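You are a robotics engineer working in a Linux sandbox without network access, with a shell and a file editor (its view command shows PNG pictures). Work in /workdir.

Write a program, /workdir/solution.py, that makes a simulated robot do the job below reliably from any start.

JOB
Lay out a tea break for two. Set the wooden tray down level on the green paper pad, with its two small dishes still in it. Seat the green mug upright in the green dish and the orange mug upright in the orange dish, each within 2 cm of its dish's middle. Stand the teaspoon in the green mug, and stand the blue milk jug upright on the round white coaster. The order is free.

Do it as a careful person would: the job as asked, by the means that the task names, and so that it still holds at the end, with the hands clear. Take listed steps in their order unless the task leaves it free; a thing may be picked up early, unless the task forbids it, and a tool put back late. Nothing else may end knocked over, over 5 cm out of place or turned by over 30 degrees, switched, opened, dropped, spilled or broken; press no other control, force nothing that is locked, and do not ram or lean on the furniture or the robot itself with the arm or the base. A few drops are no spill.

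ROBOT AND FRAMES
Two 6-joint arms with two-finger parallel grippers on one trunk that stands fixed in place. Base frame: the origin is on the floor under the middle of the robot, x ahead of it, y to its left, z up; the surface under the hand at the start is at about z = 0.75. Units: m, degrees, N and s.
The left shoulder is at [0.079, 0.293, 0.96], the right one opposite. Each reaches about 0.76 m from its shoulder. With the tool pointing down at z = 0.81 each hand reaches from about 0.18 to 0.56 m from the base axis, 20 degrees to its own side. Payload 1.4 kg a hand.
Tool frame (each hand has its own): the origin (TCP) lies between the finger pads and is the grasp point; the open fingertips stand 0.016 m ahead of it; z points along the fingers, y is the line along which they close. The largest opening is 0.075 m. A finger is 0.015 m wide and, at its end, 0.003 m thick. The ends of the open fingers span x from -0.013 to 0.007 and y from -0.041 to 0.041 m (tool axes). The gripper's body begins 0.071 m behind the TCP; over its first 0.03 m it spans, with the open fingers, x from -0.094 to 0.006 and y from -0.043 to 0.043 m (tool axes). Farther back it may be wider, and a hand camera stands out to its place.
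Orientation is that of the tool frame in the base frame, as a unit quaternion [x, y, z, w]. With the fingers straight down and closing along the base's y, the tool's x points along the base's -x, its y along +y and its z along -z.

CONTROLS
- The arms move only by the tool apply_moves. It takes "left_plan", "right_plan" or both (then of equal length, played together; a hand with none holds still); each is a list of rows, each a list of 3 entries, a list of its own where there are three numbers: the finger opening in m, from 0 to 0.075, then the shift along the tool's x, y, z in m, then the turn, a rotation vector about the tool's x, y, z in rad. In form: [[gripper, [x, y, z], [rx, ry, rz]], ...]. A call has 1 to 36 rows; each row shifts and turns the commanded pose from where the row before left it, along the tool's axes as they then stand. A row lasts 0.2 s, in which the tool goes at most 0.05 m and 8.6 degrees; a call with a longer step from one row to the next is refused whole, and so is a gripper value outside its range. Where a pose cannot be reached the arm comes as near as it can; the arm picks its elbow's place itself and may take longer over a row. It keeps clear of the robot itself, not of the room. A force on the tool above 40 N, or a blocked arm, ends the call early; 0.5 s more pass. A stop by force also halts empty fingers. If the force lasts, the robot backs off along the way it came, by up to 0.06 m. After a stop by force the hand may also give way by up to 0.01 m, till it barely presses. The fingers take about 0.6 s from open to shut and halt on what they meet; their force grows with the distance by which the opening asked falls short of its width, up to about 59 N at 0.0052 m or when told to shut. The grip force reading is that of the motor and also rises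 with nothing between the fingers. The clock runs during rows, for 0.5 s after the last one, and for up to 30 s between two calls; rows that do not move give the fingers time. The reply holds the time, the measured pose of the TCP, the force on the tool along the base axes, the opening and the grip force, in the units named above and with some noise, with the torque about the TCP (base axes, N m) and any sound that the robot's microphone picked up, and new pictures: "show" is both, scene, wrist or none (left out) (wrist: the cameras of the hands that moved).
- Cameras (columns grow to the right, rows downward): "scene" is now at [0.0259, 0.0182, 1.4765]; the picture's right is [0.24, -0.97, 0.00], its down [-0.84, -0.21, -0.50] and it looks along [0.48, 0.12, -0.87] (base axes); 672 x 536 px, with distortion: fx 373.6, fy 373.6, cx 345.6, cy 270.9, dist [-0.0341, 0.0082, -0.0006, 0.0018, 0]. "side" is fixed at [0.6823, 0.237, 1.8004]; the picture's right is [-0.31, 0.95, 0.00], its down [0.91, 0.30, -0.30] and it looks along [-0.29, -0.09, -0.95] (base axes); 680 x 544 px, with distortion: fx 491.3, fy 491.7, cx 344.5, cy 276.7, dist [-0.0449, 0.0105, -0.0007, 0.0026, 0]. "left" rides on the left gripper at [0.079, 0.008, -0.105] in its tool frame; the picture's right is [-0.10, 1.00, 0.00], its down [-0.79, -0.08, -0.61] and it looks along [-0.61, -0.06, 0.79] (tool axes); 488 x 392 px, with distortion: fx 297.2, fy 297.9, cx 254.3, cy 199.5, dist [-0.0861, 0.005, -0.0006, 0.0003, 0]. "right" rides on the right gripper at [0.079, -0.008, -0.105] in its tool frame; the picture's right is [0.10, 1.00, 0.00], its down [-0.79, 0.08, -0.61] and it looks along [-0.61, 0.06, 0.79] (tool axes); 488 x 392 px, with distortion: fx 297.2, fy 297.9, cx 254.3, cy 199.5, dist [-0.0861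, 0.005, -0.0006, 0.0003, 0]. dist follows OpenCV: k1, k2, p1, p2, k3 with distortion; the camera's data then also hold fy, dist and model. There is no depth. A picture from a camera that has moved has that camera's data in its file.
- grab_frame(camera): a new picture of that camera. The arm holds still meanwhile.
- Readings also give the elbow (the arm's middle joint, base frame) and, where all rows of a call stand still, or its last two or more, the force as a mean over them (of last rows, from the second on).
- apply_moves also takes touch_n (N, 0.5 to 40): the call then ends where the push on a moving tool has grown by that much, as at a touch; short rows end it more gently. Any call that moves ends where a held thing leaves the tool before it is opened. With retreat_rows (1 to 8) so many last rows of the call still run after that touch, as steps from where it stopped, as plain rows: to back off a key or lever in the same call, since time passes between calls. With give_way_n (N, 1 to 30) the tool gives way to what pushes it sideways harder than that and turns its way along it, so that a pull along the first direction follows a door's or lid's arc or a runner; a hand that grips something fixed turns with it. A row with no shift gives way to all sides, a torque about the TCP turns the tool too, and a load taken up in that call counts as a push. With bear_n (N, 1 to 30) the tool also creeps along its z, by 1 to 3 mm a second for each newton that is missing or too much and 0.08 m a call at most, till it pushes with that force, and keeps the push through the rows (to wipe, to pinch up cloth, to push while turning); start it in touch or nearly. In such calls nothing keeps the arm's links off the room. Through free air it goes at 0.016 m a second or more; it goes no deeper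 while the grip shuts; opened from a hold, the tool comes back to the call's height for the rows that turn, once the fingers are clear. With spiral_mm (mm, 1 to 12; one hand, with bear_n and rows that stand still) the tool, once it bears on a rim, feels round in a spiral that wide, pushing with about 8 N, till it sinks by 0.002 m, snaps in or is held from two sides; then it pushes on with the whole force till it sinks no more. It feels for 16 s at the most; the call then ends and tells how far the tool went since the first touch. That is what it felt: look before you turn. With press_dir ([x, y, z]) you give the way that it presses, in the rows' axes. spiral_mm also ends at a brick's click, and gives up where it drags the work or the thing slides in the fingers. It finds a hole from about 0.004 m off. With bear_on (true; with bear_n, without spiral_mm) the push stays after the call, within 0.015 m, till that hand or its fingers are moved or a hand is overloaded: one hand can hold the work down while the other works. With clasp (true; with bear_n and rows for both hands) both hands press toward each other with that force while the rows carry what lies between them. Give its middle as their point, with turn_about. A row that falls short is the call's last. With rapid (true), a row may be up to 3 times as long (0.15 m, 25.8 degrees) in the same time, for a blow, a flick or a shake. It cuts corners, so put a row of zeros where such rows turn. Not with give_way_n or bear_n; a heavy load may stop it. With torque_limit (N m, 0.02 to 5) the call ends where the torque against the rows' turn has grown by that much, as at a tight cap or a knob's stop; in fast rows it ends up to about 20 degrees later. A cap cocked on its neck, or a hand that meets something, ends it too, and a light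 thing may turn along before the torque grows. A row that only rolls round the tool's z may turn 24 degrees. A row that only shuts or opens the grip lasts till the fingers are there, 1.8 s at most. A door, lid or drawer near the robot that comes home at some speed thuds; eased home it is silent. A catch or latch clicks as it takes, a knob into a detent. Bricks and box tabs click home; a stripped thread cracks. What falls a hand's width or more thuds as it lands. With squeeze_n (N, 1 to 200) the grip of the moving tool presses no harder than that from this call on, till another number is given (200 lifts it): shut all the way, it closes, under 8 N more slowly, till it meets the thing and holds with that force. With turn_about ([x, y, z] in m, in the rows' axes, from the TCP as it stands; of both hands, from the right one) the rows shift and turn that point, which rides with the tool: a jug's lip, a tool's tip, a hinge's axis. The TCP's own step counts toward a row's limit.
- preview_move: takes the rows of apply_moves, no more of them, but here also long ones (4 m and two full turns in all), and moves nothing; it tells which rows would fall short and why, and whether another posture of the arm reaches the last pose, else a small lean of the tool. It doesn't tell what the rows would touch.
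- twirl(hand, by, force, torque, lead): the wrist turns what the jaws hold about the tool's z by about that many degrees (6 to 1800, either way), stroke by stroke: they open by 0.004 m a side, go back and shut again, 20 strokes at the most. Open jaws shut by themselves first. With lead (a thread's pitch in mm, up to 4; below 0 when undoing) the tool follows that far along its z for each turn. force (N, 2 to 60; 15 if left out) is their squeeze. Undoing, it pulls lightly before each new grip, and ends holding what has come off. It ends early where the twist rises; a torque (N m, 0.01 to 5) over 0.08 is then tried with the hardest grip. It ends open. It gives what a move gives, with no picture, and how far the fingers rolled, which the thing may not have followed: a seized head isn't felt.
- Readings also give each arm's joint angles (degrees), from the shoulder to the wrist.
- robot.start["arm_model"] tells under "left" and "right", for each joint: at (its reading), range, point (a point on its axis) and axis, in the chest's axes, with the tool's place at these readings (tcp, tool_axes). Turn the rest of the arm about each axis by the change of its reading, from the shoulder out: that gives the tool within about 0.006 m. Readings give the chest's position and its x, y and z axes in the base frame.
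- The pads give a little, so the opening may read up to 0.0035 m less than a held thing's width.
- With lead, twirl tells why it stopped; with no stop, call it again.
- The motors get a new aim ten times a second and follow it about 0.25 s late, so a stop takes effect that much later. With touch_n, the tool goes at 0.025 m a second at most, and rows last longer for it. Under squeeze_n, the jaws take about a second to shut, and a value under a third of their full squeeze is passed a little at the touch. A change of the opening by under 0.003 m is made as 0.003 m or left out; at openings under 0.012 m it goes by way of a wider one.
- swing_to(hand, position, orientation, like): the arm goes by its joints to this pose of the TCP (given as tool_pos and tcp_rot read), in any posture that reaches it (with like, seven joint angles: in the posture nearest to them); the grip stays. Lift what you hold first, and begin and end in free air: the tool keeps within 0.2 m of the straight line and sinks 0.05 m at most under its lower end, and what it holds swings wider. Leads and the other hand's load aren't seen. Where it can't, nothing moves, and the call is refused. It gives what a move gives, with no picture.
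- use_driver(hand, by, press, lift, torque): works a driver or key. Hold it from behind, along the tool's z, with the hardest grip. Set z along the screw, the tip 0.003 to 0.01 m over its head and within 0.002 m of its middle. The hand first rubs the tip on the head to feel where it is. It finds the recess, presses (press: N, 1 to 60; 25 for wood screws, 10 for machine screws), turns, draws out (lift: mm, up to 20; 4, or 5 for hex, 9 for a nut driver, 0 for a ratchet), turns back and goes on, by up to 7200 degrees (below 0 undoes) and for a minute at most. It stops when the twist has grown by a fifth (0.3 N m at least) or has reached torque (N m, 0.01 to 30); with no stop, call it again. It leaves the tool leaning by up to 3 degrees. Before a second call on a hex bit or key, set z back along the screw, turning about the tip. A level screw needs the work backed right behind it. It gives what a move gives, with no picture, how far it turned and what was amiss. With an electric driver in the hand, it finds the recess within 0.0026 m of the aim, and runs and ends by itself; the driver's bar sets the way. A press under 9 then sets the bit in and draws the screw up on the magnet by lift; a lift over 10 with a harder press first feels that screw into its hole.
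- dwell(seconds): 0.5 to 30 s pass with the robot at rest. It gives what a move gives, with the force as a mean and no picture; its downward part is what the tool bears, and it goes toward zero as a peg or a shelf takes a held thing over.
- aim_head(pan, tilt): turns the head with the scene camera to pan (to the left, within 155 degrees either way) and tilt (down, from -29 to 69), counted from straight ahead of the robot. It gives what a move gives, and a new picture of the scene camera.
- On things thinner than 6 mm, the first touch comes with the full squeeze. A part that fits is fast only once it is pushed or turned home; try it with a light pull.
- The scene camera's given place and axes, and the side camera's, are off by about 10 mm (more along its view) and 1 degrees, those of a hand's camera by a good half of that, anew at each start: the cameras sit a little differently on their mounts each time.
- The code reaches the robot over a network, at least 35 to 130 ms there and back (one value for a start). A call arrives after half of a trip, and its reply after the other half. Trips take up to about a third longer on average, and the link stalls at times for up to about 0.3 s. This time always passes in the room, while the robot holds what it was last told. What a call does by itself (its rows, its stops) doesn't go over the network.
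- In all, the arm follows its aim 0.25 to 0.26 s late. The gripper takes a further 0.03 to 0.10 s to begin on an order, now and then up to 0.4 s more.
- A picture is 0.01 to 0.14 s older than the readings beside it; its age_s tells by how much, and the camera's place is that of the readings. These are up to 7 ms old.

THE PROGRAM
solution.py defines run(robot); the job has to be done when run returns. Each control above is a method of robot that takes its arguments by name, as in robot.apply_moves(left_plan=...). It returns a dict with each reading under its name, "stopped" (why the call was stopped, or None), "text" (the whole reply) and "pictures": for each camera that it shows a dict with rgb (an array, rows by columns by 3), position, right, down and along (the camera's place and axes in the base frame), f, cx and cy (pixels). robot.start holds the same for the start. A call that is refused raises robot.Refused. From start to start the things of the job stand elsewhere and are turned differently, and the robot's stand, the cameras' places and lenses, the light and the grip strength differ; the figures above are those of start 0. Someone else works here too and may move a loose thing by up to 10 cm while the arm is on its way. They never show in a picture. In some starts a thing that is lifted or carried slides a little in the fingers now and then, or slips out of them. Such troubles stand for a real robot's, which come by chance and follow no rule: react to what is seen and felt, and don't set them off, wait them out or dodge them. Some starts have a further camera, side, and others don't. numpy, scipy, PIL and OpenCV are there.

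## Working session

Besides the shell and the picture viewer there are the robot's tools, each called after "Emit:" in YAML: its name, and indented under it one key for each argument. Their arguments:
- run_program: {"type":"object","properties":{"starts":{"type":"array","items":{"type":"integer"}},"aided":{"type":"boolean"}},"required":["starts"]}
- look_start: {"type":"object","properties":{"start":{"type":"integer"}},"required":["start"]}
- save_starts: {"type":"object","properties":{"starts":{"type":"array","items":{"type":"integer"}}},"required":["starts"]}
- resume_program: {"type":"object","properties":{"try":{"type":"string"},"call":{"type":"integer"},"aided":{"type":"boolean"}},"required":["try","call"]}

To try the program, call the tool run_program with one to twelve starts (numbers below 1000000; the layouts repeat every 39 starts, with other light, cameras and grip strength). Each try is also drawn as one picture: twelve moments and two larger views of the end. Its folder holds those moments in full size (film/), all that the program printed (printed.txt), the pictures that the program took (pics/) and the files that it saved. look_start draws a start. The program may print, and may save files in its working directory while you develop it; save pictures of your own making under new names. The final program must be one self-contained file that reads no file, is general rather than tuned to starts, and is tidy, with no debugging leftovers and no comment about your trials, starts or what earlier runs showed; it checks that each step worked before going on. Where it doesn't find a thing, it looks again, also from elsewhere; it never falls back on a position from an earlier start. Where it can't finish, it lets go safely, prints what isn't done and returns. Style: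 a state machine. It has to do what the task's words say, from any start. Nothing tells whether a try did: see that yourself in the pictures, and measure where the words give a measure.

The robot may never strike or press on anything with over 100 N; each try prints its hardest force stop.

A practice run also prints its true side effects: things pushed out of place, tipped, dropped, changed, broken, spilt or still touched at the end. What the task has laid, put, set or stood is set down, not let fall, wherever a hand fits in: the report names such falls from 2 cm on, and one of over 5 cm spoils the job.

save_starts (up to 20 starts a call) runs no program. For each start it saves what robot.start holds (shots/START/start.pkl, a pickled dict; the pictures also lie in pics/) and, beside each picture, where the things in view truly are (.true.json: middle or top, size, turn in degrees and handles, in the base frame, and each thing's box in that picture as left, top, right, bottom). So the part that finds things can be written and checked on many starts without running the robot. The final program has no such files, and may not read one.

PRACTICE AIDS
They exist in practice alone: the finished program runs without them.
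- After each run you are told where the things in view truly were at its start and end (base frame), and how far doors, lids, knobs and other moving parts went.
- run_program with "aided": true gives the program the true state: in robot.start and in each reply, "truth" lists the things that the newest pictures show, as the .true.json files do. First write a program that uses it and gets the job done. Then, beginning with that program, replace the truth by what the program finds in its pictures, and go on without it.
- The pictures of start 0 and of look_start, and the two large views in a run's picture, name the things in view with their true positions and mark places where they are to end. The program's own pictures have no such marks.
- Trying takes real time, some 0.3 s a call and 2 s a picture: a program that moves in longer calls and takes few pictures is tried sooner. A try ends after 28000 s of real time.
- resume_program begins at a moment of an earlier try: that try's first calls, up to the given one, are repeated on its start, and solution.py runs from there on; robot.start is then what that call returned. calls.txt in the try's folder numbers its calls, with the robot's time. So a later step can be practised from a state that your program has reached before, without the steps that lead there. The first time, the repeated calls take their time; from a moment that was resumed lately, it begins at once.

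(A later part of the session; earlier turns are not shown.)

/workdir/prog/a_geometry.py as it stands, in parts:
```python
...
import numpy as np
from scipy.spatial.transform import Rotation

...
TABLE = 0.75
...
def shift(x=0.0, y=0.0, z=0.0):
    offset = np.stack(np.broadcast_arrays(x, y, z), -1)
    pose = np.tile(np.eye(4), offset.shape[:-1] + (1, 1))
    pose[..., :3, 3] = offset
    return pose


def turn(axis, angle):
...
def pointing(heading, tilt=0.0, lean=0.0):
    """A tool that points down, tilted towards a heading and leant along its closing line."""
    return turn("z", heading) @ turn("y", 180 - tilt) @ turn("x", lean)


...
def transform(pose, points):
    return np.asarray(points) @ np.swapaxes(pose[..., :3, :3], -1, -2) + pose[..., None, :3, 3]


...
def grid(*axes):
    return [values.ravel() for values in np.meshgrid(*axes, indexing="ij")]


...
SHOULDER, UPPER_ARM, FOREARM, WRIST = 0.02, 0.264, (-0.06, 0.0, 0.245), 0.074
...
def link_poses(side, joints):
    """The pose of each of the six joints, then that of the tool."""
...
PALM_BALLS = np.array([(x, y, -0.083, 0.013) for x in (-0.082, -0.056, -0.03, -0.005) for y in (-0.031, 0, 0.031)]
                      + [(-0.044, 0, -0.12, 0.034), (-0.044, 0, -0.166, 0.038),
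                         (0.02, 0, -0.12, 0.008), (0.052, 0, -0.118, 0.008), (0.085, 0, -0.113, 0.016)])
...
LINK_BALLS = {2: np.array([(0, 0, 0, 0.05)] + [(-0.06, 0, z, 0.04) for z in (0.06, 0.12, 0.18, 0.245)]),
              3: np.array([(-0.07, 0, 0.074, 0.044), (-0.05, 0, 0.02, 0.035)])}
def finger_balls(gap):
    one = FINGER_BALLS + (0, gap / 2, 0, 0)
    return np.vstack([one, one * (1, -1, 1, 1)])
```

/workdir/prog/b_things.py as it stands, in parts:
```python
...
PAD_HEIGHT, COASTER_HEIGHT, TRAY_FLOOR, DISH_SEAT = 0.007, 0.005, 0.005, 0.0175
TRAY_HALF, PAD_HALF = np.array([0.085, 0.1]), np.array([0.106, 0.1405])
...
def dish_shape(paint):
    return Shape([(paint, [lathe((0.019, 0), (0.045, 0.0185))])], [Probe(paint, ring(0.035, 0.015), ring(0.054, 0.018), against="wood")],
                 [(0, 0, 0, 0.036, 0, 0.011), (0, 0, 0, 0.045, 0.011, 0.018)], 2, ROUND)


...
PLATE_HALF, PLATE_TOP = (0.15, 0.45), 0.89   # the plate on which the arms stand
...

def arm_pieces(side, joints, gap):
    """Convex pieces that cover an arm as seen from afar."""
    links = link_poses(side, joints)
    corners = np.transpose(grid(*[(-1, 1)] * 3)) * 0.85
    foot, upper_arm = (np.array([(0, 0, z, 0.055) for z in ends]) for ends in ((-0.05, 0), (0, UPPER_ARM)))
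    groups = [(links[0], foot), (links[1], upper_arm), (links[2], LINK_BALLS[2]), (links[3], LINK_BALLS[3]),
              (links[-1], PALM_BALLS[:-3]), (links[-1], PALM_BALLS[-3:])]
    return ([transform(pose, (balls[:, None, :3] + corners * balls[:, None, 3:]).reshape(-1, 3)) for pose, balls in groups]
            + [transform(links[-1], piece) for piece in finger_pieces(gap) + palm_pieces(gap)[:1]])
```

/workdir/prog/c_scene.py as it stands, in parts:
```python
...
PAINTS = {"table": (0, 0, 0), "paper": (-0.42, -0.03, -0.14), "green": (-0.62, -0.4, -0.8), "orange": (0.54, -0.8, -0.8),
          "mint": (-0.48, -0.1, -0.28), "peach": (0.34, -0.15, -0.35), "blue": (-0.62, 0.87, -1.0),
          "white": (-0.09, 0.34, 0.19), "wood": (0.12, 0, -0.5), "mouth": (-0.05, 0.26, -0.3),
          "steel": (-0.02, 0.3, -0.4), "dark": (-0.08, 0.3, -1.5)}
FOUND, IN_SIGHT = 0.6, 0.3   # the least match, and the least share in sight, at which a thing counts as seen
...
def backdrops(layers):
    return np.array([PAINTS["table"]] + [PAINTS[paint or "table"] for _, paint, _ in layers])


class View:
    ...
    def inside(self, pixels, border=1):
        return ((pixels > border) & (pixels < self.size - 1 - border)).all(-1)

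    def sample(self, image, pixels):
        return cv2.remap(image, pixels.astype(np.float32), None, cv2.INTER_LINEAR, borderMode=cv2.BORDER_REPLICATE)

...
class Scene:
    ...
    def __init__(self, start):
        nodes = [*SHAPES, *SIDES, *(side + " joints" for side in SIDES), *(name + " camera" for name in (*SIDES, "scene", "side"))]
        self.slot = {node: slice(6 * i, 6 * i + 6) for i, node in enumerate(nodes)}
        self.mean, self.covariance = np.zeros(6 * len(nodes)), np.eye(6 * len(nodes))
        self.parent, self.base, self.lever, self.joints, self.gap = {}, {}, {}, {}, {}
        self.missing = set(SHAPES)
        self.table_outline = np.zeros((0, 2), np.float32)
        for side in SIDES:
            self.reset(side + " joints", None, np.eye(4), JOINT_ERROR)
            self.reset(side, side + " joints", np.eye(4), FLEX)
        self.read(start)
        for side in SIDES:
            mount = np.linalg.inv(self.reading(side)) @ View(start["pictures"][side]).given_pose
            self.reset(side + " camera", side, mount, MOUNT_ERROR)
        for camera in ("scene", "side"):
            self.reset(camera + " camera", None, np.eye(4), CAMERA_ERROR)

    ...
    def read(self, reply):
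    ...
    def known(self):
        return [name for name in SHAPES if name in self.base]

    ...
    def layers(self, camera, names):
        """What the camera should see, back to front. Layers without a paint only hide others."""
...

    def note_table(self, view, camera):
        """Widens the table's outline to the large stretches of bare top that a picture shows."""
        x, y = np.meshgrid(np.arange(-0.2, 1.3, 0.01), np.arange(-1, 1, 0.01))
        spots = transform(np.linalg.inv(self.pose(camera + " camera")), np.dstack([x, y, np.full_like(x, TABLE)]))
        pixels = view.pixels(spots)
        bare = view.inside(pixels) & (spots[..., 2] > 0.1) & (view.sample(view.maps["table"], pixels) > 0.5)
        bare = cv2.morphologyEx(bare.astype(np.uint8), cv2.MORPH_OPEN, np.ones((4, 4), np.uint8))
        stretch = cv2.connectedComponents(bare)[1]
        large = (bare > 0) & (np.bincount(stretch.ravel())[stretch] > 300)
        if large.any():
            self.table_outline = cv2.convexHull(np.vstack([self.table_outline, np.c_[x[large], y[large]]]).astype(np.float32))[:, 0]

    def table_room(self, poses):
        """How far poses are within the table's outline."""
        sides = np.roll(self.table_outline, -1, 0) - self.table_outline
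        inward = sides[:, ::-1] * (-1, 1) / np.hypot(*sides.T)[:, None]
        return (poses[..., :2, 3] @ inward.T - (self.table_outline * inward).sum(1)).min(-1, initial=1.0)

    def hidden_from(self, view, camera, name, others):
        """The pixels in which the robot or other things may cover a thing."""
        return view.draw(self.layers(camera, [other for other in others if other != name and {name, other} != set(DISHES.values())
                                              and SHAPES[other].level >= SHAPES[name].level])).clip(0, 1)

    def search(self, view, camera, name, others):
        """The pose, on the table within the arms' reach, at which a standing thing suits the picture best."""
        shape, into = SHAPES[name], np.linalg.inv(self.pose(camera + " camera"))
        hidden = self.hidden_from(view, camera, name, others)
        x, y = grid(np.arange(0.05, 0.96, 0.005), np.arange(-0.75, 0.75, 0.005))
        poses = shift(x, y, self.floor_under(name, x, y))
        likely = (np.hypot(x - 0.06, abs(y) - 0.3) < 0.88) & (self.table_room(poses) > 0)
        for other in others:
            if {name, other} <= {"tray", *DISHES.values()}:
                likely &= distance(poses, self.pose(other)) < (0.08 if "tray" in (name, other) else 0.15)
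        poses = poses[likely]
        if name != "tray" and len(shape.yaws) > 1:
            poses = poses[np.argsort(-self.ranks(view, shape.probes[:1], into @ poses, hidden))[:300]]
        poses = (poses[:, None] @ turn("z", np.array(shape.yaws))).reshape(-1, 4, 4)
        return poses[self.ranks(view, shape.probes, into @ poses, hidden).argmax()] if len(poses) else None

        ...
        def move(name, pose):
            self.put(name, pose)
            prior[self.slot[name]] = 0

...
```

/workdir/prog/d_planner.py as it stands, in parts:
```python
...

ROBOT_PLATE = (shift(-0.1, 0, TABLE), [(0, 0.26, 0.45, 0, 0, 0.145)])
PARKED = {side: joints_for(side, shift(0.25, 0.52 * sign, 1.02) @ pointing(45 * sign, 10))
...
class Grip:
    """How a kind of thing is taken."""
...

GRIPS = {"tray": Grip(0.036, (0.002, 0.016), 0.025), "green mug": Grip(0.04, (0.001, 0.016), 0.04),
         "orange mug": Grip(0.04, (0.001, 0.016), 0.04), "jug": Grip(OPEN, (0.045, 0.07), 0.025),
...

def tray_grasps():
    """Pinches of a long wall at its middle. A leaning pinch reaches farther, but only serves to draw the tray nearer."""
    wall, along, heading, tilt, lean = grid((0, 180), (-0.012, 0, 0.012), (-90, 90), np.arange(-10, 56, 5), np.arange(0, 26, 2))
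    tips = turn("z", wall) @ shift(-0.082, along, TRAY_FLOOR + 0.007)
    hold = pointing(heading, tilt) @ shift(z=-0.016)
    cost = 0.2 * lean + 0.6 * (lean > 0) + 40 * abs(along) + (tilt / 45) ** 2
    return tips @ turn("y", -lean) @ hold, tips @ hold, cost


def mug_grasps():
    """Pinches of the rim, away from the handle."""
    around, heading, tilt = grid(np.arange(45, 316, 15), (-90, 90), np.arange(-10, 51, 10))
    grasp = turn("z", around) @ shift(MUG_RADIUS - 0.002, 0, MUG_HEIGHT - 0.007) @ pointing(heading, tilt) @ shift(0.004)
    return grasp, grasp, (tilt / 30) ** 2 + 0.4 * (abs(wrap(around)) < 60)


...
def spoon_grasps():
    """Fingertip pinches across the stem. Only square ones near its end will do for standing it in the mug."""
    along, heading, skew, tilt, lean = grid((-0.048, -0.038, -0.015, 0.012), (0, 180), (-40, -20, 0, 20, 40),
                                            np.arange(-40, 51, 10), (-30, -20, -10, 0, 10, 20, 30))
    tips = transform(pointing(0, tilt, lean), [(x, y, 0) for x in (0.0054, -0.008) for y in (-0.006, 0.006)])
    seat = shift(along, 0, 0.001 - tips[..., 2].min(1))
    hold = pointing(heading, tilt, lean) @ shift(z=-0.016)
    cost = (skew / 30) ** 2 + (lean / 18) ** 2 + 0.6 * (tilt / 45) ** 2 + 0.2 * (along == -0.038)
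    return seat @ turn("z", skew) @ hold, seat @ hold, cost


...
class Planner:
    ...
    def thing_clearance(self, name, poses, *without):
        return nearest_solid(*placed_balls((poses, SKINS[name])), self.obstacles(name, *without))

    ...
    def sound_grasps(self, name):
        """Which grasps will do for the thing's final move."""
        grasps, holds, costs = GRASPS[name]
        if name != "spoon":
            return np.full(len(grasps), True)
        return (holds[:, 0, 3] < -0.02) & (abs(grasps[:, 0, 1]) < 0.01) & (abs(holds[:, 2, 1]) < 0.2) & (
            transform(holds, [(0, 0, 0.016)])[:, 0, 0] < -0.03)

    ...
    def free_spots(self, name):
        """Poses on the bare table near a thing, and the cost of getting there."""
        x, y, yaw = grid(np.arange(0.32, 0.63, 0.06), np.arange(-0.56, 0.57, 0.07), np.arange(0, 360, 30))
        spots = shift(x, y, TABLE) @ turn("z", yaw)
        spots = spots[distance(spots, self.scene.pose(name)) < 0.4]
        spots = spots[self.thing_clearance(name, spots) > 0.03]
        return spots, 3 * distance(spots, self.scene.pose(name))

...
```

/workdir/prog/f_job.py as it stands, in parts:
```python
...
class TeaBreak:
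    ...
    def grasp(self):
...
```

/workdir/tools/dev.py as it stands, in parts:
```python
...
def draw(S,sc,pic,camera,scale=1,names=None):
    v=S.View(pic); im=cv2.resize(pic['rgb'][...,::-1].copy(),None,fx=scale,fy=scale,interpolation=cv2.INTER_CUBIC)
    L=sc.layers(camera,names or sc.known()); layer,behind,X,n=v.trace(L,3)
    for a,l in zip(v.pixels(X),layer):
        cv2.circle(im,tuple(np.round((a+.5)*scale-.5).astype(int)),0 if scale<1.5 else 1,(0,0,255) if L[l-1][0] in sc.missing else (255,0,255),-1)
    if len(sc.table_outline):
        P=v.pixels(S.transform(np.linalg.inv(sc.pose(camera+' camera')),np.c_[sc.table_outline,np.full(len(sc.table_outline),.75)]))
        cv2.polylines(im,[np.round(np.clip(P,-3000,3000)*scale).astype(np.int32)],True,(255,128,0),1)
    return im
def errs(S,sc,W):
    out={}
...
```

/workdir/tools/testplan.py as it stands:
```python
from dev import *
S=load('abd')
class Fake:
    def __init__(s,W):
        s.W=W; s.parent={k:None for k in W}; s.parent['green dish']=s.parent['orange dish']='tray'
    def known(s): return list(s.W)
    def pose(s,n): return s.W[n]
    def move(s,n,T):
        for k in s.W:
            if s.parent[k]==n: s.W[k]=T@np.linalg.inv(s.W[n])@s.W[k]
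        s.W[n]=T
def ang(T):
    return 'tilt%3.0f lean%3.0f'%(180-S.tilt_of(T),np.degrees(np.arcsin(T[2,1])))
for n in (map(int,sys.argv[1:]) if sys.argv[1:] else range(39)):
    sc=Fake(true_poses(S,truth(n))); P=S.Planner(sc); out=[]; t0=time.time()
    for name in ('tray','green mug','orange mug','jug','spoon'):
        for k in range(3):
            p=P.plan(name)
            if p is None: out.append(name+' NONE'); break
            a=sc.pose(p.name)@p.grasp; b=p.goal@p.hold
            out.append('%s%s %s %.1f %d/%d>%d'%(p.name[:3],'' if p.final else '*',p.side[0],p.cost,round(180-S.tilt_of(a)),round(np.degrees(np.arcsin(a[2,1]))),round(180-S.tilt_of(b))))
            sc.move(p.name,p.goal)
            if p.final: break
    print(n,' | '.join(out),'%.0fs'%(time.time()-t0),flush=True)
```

View /workdir/out/m1.png

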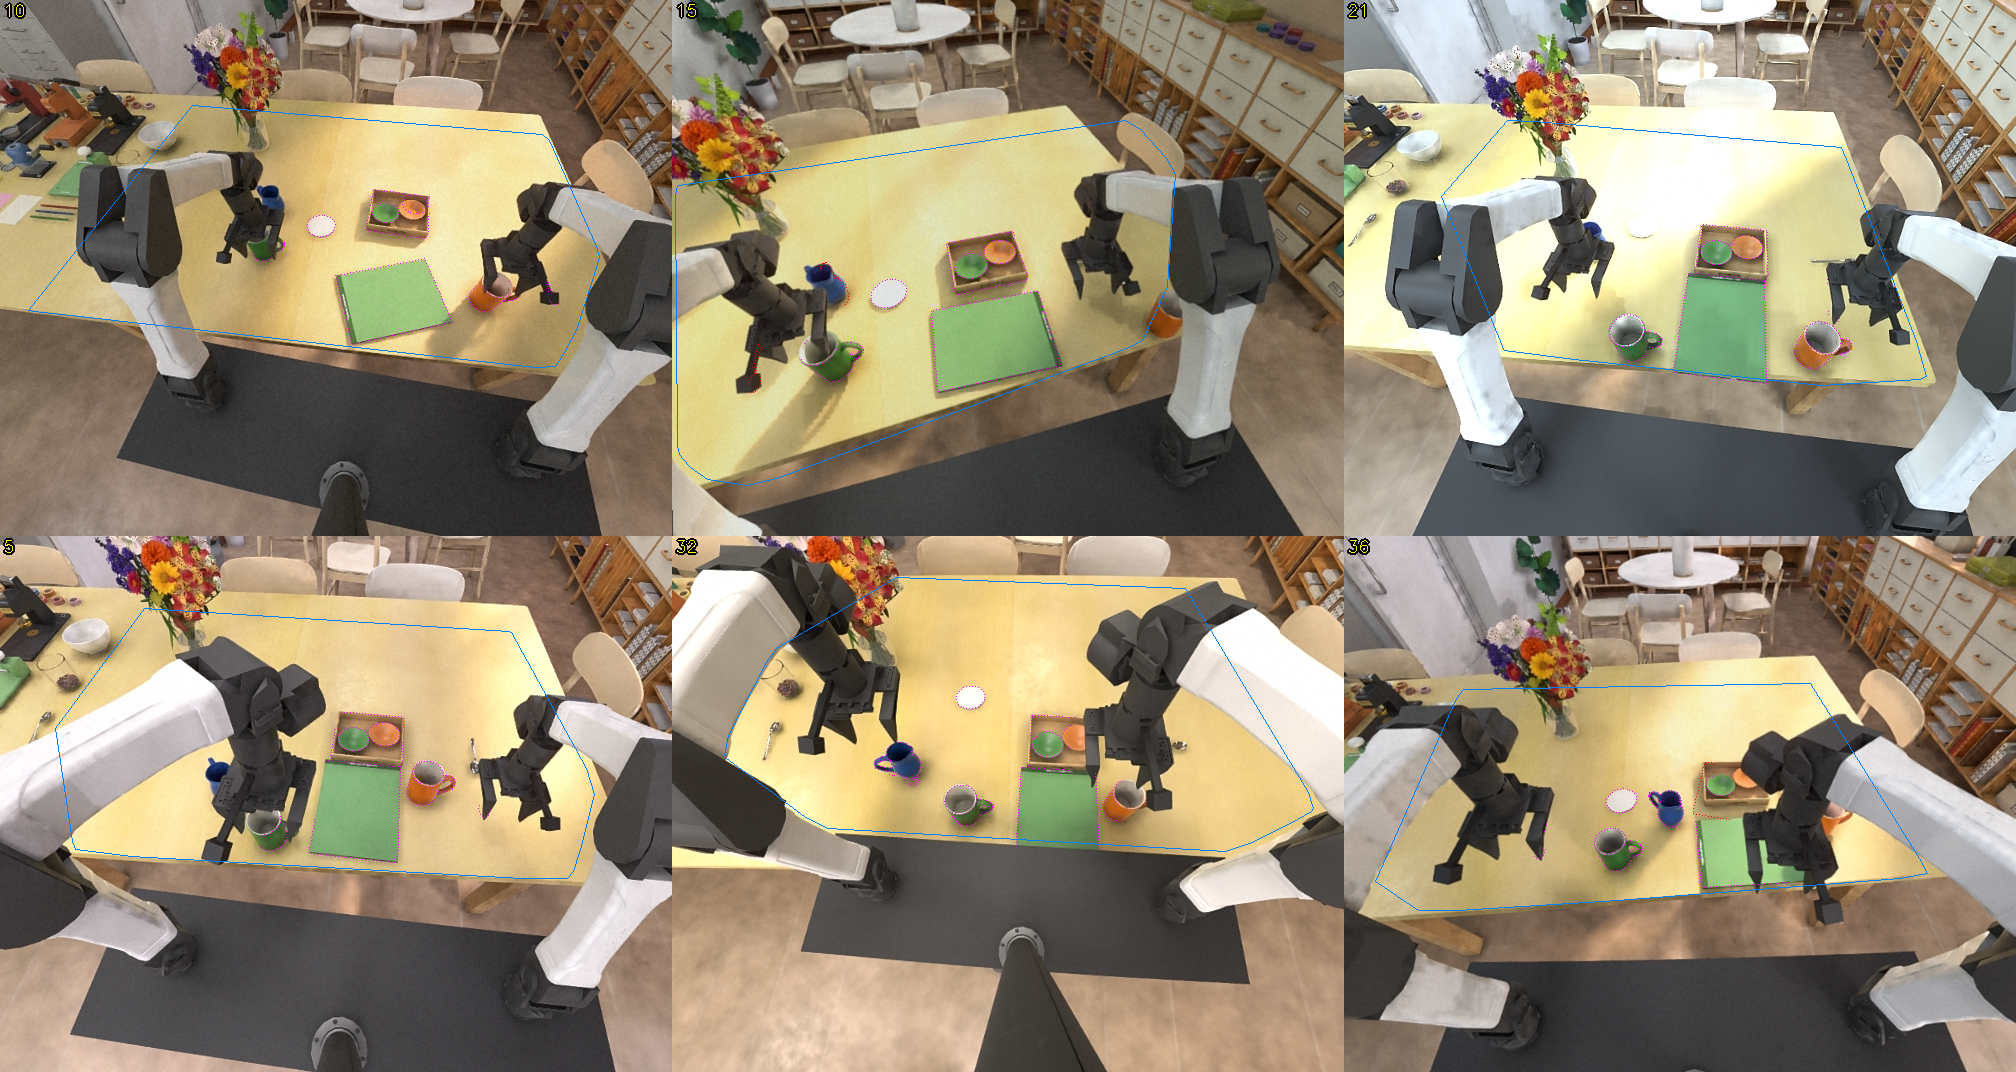

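```bash
cd /workdir && python3 - <<'E'
p='prog/b_things.py'; s=open(p).read()
s=s.replace('against="wood"','against="shade"')
a=s.index('def arm_pieces')
s=s[:a]+'''def arm_pieces(side, joints, gap):
    """Convex pieces that amply cover an arm as seen from afar."""
    links = link_poses(side, joints)
    corners = np.transpose(grid(*[(-1, 1)] * 3))
    foot, upper_arm = (np.array([(0, 0, z, 0.05) for z in ends]) for ends in ((-0.05, 0), (0, UPPER_ARM)))
    groups = [(links[0], foot), (links[1], upper_arm), (links[2], LINK_BALLS[2]), (links[3], LINK_BALLS[3])]
    groups += [(links[-1], balls) for balls in (PALM_BALLS[:-3], PALM_BALLS[-3:], *np.split(finger_balls(gap), 2))]
    return [transform(pose, (balls[:, None, :3] + corners * (0.012 + 0.7 * balls[:, None, 3:])).reshape(-1, 3))
            for pose, balls in groups]
'''
open(p,'w').write(s)
p='prog/c_scene.py'; s=open(p).read()
s=s.replace('"dark": (-0.08, 0.3, -1.5)}','"dark": (-0.08, 0.3, -1.5), "shade": (0.2, 0.05, -0.85)}')
s=s.replace('''    return np.array([PAINTS["table"]] + [PAINTS[paint or "table"] for _, paint, _ in layers])''',
'''    """The colour behind a thing that stands on the bare table, or before each of the layers."""
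    return np.array([PAINTS["table"]] + [PAINTS[{None: "table", "wood": "shade"}.get(paint, paint)] for _, paint, _ in layers])''')
s=s.replace('''        self.table_outline = np.zeros((0, 2), np.float32)
''','''        self.bare_table = np.zeros((0, 2), np.float32)
''')
a=s.index('    def note_table('); b=s.index('    def hidden_from(')
s=s[:a]+'''    def note_table(self, view, camera):
        """Adds the large stretches of bare table top that a picture shows, as points a centimetre apart."""
        x, y = np.meshgrid(np.arange(-0.2, 1.3, 0.01), np.arange(-1, 1, 0.01))
        spots = transform(np.linalg.inv(self.pose(camera + " camera")), np.dstack([x, y, np.full_like(x, TABLE)]))
        pixels = view.pixels(spots)
        bare = view.inside(pixels) & (spots[..., 2] > 0.1) & (view.sample(view.maps["table"], pixels) > 0.5)
        bare = cv2.morphologyEx(bare.astype(np.uint8), cv2.MORPH_OPEN, np.ones((3, 3), np.uint8))
        stretch = cv2.connectedComponents(bare)[1]
        large = (bare > 0) & (np.bincount(stretch.ravel())[stretch] > 300)
        self.bare_table = np.unique(np.vstack([self.bare_table, np.c_[x[large], y[large]]]).astype(np.float32), axis=0)

    def on_table(self, poses):
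        """Whether poses are within the outline of all the table top that has been seen."""
        if len(self.bare_table) < 3:
            return np.full(len(poses), True)
        outline = cv2.convexHull(self.bare_table)[:, 0]
        sides = np.roll(outline, -1, 0) - outline
        inward = sides[:, ::-1] * (-1, 1) / np.hypot(*sides.T)[:, None]
        return (poses[:, :2, 3] @ inward.T - (outline * inward).sum(1)).min(1) > -0.02

    def is_bare(self, poses, radius):
        """Whether the table top has been seen bare all round poses."""
        seen = cKDTree(self.bare_table).query_ball_point(poses[:, :2, 3], radius, return_length=True)
        return seen > 0.93 * np.pi * (radius / 0.01) ** 2

'''+s[b:]
s=s.replace("(self.table_room(poses) > 0)","self.on_table(poses)")
open(p,'w').write(s)
p='prog/a_geometry.py'; s=open(p).read()
s=s.replace("from scipy.spatial.transform","from scipy.spatial import cKDTree\nfrom scipy.spatial.transform")
open(p,'w').write(s)
p='tools/dev.py'; s=open(p).read()
a=s.index("    if len(sc.table_outline)"); b=s.index("    return im\n")
s=s[:a]+s[b:]; open(p,'w').write(s)

p='prog/d_planner.py'; s=open(p).read()
a=s.index('def tray_grasps'); b=s.index('def mug_grasps')
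s=s[:a]+'''def tray_grasps():
    """Pinches of a long wall near its middle, and of a short wall, where the hand can tilt to reach farther."""
    wall, along, heading, tilt, lean = grid((0, 180), (-0.012, 0, 0.012), (-90, 90), np.arange(-10, 56, 5), (0, 2, 4))
    tips = turn("z", wall) @ shift(0.003 - TRAY_HALF[0], along, TRAY_FLOOR + 0.007)
    hold = pointing(heading, tilt) @ shift(z=-0.016)
    long_walls = tips @ turn("y", -lean) @ hold, tips @ hold, 0.25 * lean + 40 * abs(along) + (tilt / 45) ** 2
    wall, along, heading, tilt = grid((-1, 1), np.arange(-0.04, 0.021, 0.01), (0, 180), np.arange(20, 56, 5))
    hold = (turn("z", heading) @ shift(along, wall * (TRAY_HALF[1] - 0.003), TRAY_FLOOR + 0.005 + 0.005 * np.sin(np.radians(tilt)))
            @ pointing(0, tilt) @ shift(z=-0.016))
    short_walls = hold, hold, 1.5 + ((along - 0.01) / 0.035) ** 2 + ((tilt - 40) / 30) ** 2
    return tuple(map(np.concatenate, zip(long_walls, short_walls)))


'''+s[b:]
s=s.replace('grid((-0.048, -0.038, -0.015, 0.012), (0, 180), (-40, -20, 0, 20, 40),','grid((-0.096, -0.086, -0.063, -0.036), (0, 180), (-40, -20, 0, 20, 40),')
s=s.replace("0.2 * (along == -0.038)","0.2 * (along > -0.09)")
s=s.replace('''(holds[:, 0, 3] < -0.02) & (abs(grasps[:, 0, 1]) < 0.01) & (abs(holds[:, 2, 1]) < 0.2) & (
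            transform(holds, [(0, 0, 0.016)])[:, 0, 0] < -0.03)''','''((holds @ shift(z=0.016))[:, 0, 3] < -0.08) & (abs(grasps[:, 0, 1]) < 0.01) & (abs(holds[:, 2, 1]) < 0.2)''')
s=s.replace('"tray": Grip(0.036, (0.002, 0.016), 0.025)','"tray": Grip(0.03, (0.002, 0.016), 0.03)')
s=s.replace("ROBOT_PLATE = (shift(-0.1, 0, TABLE), [(0, 0.26, 0.45, 0, 0, 0.145)])","ROBOT_PLATE = (np.eye(4), [(0, *PLATE_HALF, 0.01, TABLE, PLATE_TOP + 0.005)])")
s=s.replace("        spots = spots[self.thing_clearance(name, spots) > 0.03]","        spots = spots[(self.thing_clearance(name, spots) > 0.03) & self.scene.is_bare(spots, 0.07)]")
open(p,'w').write(s)
p='tools/testplan.py'; s=open(p).read()
s=s.replace("    def known(s)","    def is_bare(s,p,r): return np.full(len(p),True)\n    def known(s)")
s=s.replace("            sc.move(","            if name=='tray': out[-1]+=' @%s'%np.round((p.grasp@S.shift(z=.016))[:2,3]*1000).astype(int)\n            sc.move(")
open(p,'w').write(s)
E
(python3 tools/testplan.py $(seq 0 2 38) > out/a.txt 2>&1 &  python3 tools/testplan.py $(seq 1 2 38) > out/b.txt 2>&1; wait); cat out/a.txt out/b.txt | sort -n | cut -c1-230
```

```text
0 tra l 1.4 35/0>35 @[-82   0] | gre l 0.2 10/0>10 | ora r 0.5 10/0>10 | jug l 0.2 55/0>55 | spo r 3.6 10/0>90 1s
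1 tra l 1.3 40/0>40 @[-82   0] | gre l 0.3 10/0>10 | ora r 0.5 10/0>10 | jug l 0.6 55/0>55 | spo r 1.3 30/0>60 1s
2 tra r 0.4 20/0>20 @[-82   0] | gre l 0.3 10/0>10 | ora r 0.2 0/0>0 | jug l 0.7 55/0>55 | spo r 4.5 20/0>90 1s
3 tra r 3.1 45/0>45 @[-10 -97] | gre l 0.4 10/0>10 | ora r 0.3 10/0>10 | jug l 5.4 80/0>80 | spo r 1.0 30/0>51 1s
4 tra r 0.5 5/0>5 @[-82   0] | gre r 0.6 20/0>20 | ora r 0.2 0/0>0 | jug l 0.5 55/0>55 | spo r 1.0 30/0>50 1s
5 tra l 3.9 45/0>45 @[10 97] | gre l 0.3 0/0>0 | ora r 0.6 10/0>10 | jug l 0.8 70/0>70 | spo* r 1.6 30/0>30 | spo r 0.5 10/0>80 2s
6 tra l 0.6 15/0>15 @[-82   0] | gre l 0.2 0/0>0 | ora l 0.3 10/0>10 | jug l 0.5 65/0>65 | spo* r 1.5 30/0>30 | spo r 0.5 10/0>80 2s
7 tra l 2.2 40/0>40 @[-10  97] | gre l 0.4 10/0>10 | ora r 0.4 10/0>10 | jug l 0.8 65/0>65 | spo* r 1.6 30/0>30 | spo r 0.5 10/0>80 2s
8 tra l 0.4 15/0>15 @[-82   0] | gre l 0.2 10/0>10 | ora r 0.3 10/0>10 | jug l 0.2 50/0>50 | spo* r 1.6 31/-9>31 | spo r 0.5 10/0>80 3s
9 tra r 1.3 0/0>0 @[-82   0] | gre r 0.6 20/0>20 | ora r 0.2 0/0>0 | jug r 0.9 70/0>70 | spo r 0.7 10/0>70 1s
10 tra r 3.0 45/0>45 @[-10 -97] | gre l 0.3 10/0>10 | ora r 0.3 10/0>10 | jug l 0.2 50/0>50 | spo r 0.9 30/0>50 1s
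11 tra l 1.8 10/0>10 @[-82   0] | gre l 0.2 0/0>0 | ora l 0.2 0/0>0 | jug l 0.3 50/0>50 | spo* r 2.2 40/0>40 | spo l 0.9 30/0>50 3s
12 tra r 0.2 5/0>5 @[-82   0] | gre r 0.4 10/0>10 | ora r 0.2 0/0>0 | jug l 0.2 45/0>45 | spo* r 1.4 10/10>10 | spo r 0.7 20/0>70 3s
13 tra l 1.2 35/0>35 @[-82   0] | gre l 0.3 10/0>10 | ora r 0.4 10/0>10 | jug l 0.2 50/0>50 | spo* r 2.0 31/9>31 | spo r 0.5 10/0>80 3s
14 tra r 4.9 35/0>35 @[  0 -97] | gre l 0.3 0/0>0 | ora r 0.3 10/0>10 | jug l 0.6 55/0>55 | spo r 0.9 30/0>50 2s
15 tra r 0.7 30/0>30 @[-82   0] | gre l 0.4 10/0>10 | ora r 0.2 10/0>10 | jug l 0.2 50/0>50 | spo r 1.0 10/10>80 2s
16 tra r 3.6 40/0>40 @[  0 -97] | gre l 0.3 0/0>0 | ora r 0.4 10/0>10 | jug l 0.3 60/0>60 | spo* r 2.0 31/-9>31 | spo r 0.6 20/0>70 4s
17 tra r 2.6 45/0>45 @[  0 -97] | gre l 0.4 10/0>10 | ora r 0.6 20/0>20 | jug l 0.4 50/0>50 | spo* r 2.0 31/-9>31 | spo r 0.4 10/0>80 2s
18 tra l 1.6 40/0>40 @[-82   0] | gre l 0.3 10/0>10 | ora r 0.3 10/0>10 | jug l 0.3 50/0>50 | spo r 0.9 30/0>50 1s
19 tra l 2.1 40/0>40 @[-82   0] | gre l 0.3 10/0>10 | ora r 0.4 10/0>10 | jug l 0.3 50/0>50 | spo* r 1.7 20/0>20 | spo r 0.5 10/0>80 2s
20 tra r 1.5 0/0>0 @[-82   0] | gre l 0.4 10/0>10 | ora r 0.2 0/0>0 | jug l 0.3 50/0>50 | spo r 0.9 30/0>50 1s
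21 tra r 2.1 35/0>35 @[ 10 -97] | gre l 0.3 0/0>0 | ora r 0.3 10/0>10 | jug l 0.3 55/0>55 | spo* r 2.3 20/20>20 | spo r 0.6 10/0>80 3s
22 tra l 1.0 35/0>35 @[-82   0] | gre l 0.2 10/0>10 | ora r 0.5 10/0>10 | jug l 0.2 50/0>50 | spo r 2.6 20/0>90 1s
23 tra r 0.8 30/0>30 @[-82   0] | gre l 0.4 10/0>10 | ora r 0.2 10/0>10 | jug l 0.3 60/0>60 | spo* r 1.6 30/0>30 | spo r 0.7 0/0>80 2s
24 tra r 0.4 5/0>5 @[-82   0] | gre r 0.4 10/0>10 | ora r 0.2 0/0>0 | jug l 0.3 55/0>55 | spo r 1.1 30/0>50 2s
25 tra r 0.7 5/0>5 @[-82   0] | gre l 0.2 0/0>0 | ora r 0.2 0/0>0 | jug l 0.5 60/0>60 | spo r 1.1 30/0>50 1s
26 tra r 1.1 35/0>35 @[-82   0] | gre l 0.3 10/0>10 | ora r 0.5 10/0>10 | jug l 1.1 70/0>70 | spo r 1.1 30/0>60 1s
27 tra r 5.6 45/0>45 @[-30 -97] | gre l 0.6 20/0>20 | ora r 0.6 20/0>20 | jug l 0.4 60/0>60 | spoon NONE 1s
28 tra l 1.4 20/0>20 @[-82   0] | gre l 0.2 0/0>0 | ora r 0.2 0/0>0 | jug l 0.3 60/0>60 | spo* r 1.8 31/9>31 | spo r 0.6 20/0>70 3s
29 tra r 0.2 5/0>5 @[-82   0] | gre l 0.5 10/0>10 | ora r 0.2 0/0>0 | jug l 0.2 45/0>45 | spo r 0.8 30/0>60 2s
30 tra r 1.9 10/0>10 @[82  0] | gre r 0.3 10/0>10 | ora r 0.2 0/0>0 | jug r 0.5 55/0>55 | spo* r 1.1 10/0>10 | spo r 0.8 30/0>60 3s
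31 tra r 0.2 10/0>10 @[-82   0] | gre l 0.2 0/0>0 | ora r 0.2 0/0>0 | jug l 0.2 45/0>45 | spo r 2.5 10/0>80 2s
32 tra r 3.3 0/0>0 @[-82   0] | gre l 0.2 0/0>0 | ora r 0.2 0/0>0 | jug l 0.3 45/0>45 | spo r 0.9 20/0>60 2s
33 tra r 2.0 40/0>40 @[  0 -97] | gre r 0.6 10/0>10 | ora r 0.3 10/0>10 | jug l 1.4 65/0>65 | spo* r 1.3 22/9>22 | spo r 0.5 10/0>80 2s
34 tra r 1.6 15/0>15 @[82  0] | gre r 0.2 10/0>10 | ora r 0.2 0/0>0 | jug r 0.9 65/0>65 | spo r 0.8 20/0>60 1s
35 tra r 3.7 10/0>10 @[-82   0] | gre l 0.3 0/0>0 | ora r 0.2 0/0>0 | jug l 0.7 60/0>60 | spo r 1.5 30/0>50 3s
36 tra r 2.3 40/0>40 @[  0 -97] | gre l 1.9 10/0>10 | ora r 0.4 10/0>10 | jug l 0.3 50/0>50 | spo* r 2.3 30/0>30 | spo r 0.5 10/0>80 2s
37 tra r 1.8 40/0>40 @[-82   0] | gre l 0.4 10/0>10 | ora r 0.2 0/0>0 | jug l 5.4 75/0>75 | spo r 0.9 30/0>60 2s
38 tra r 1.3 35/0>35 @[-82   0] | gre l 0.3 10/0>10 | ora r 0.3 10/0>10 | jug l 0.2 50/0>50 | spo* r 3.0 31/-9>31 | spo r 0.7 0/0>80 3s
```

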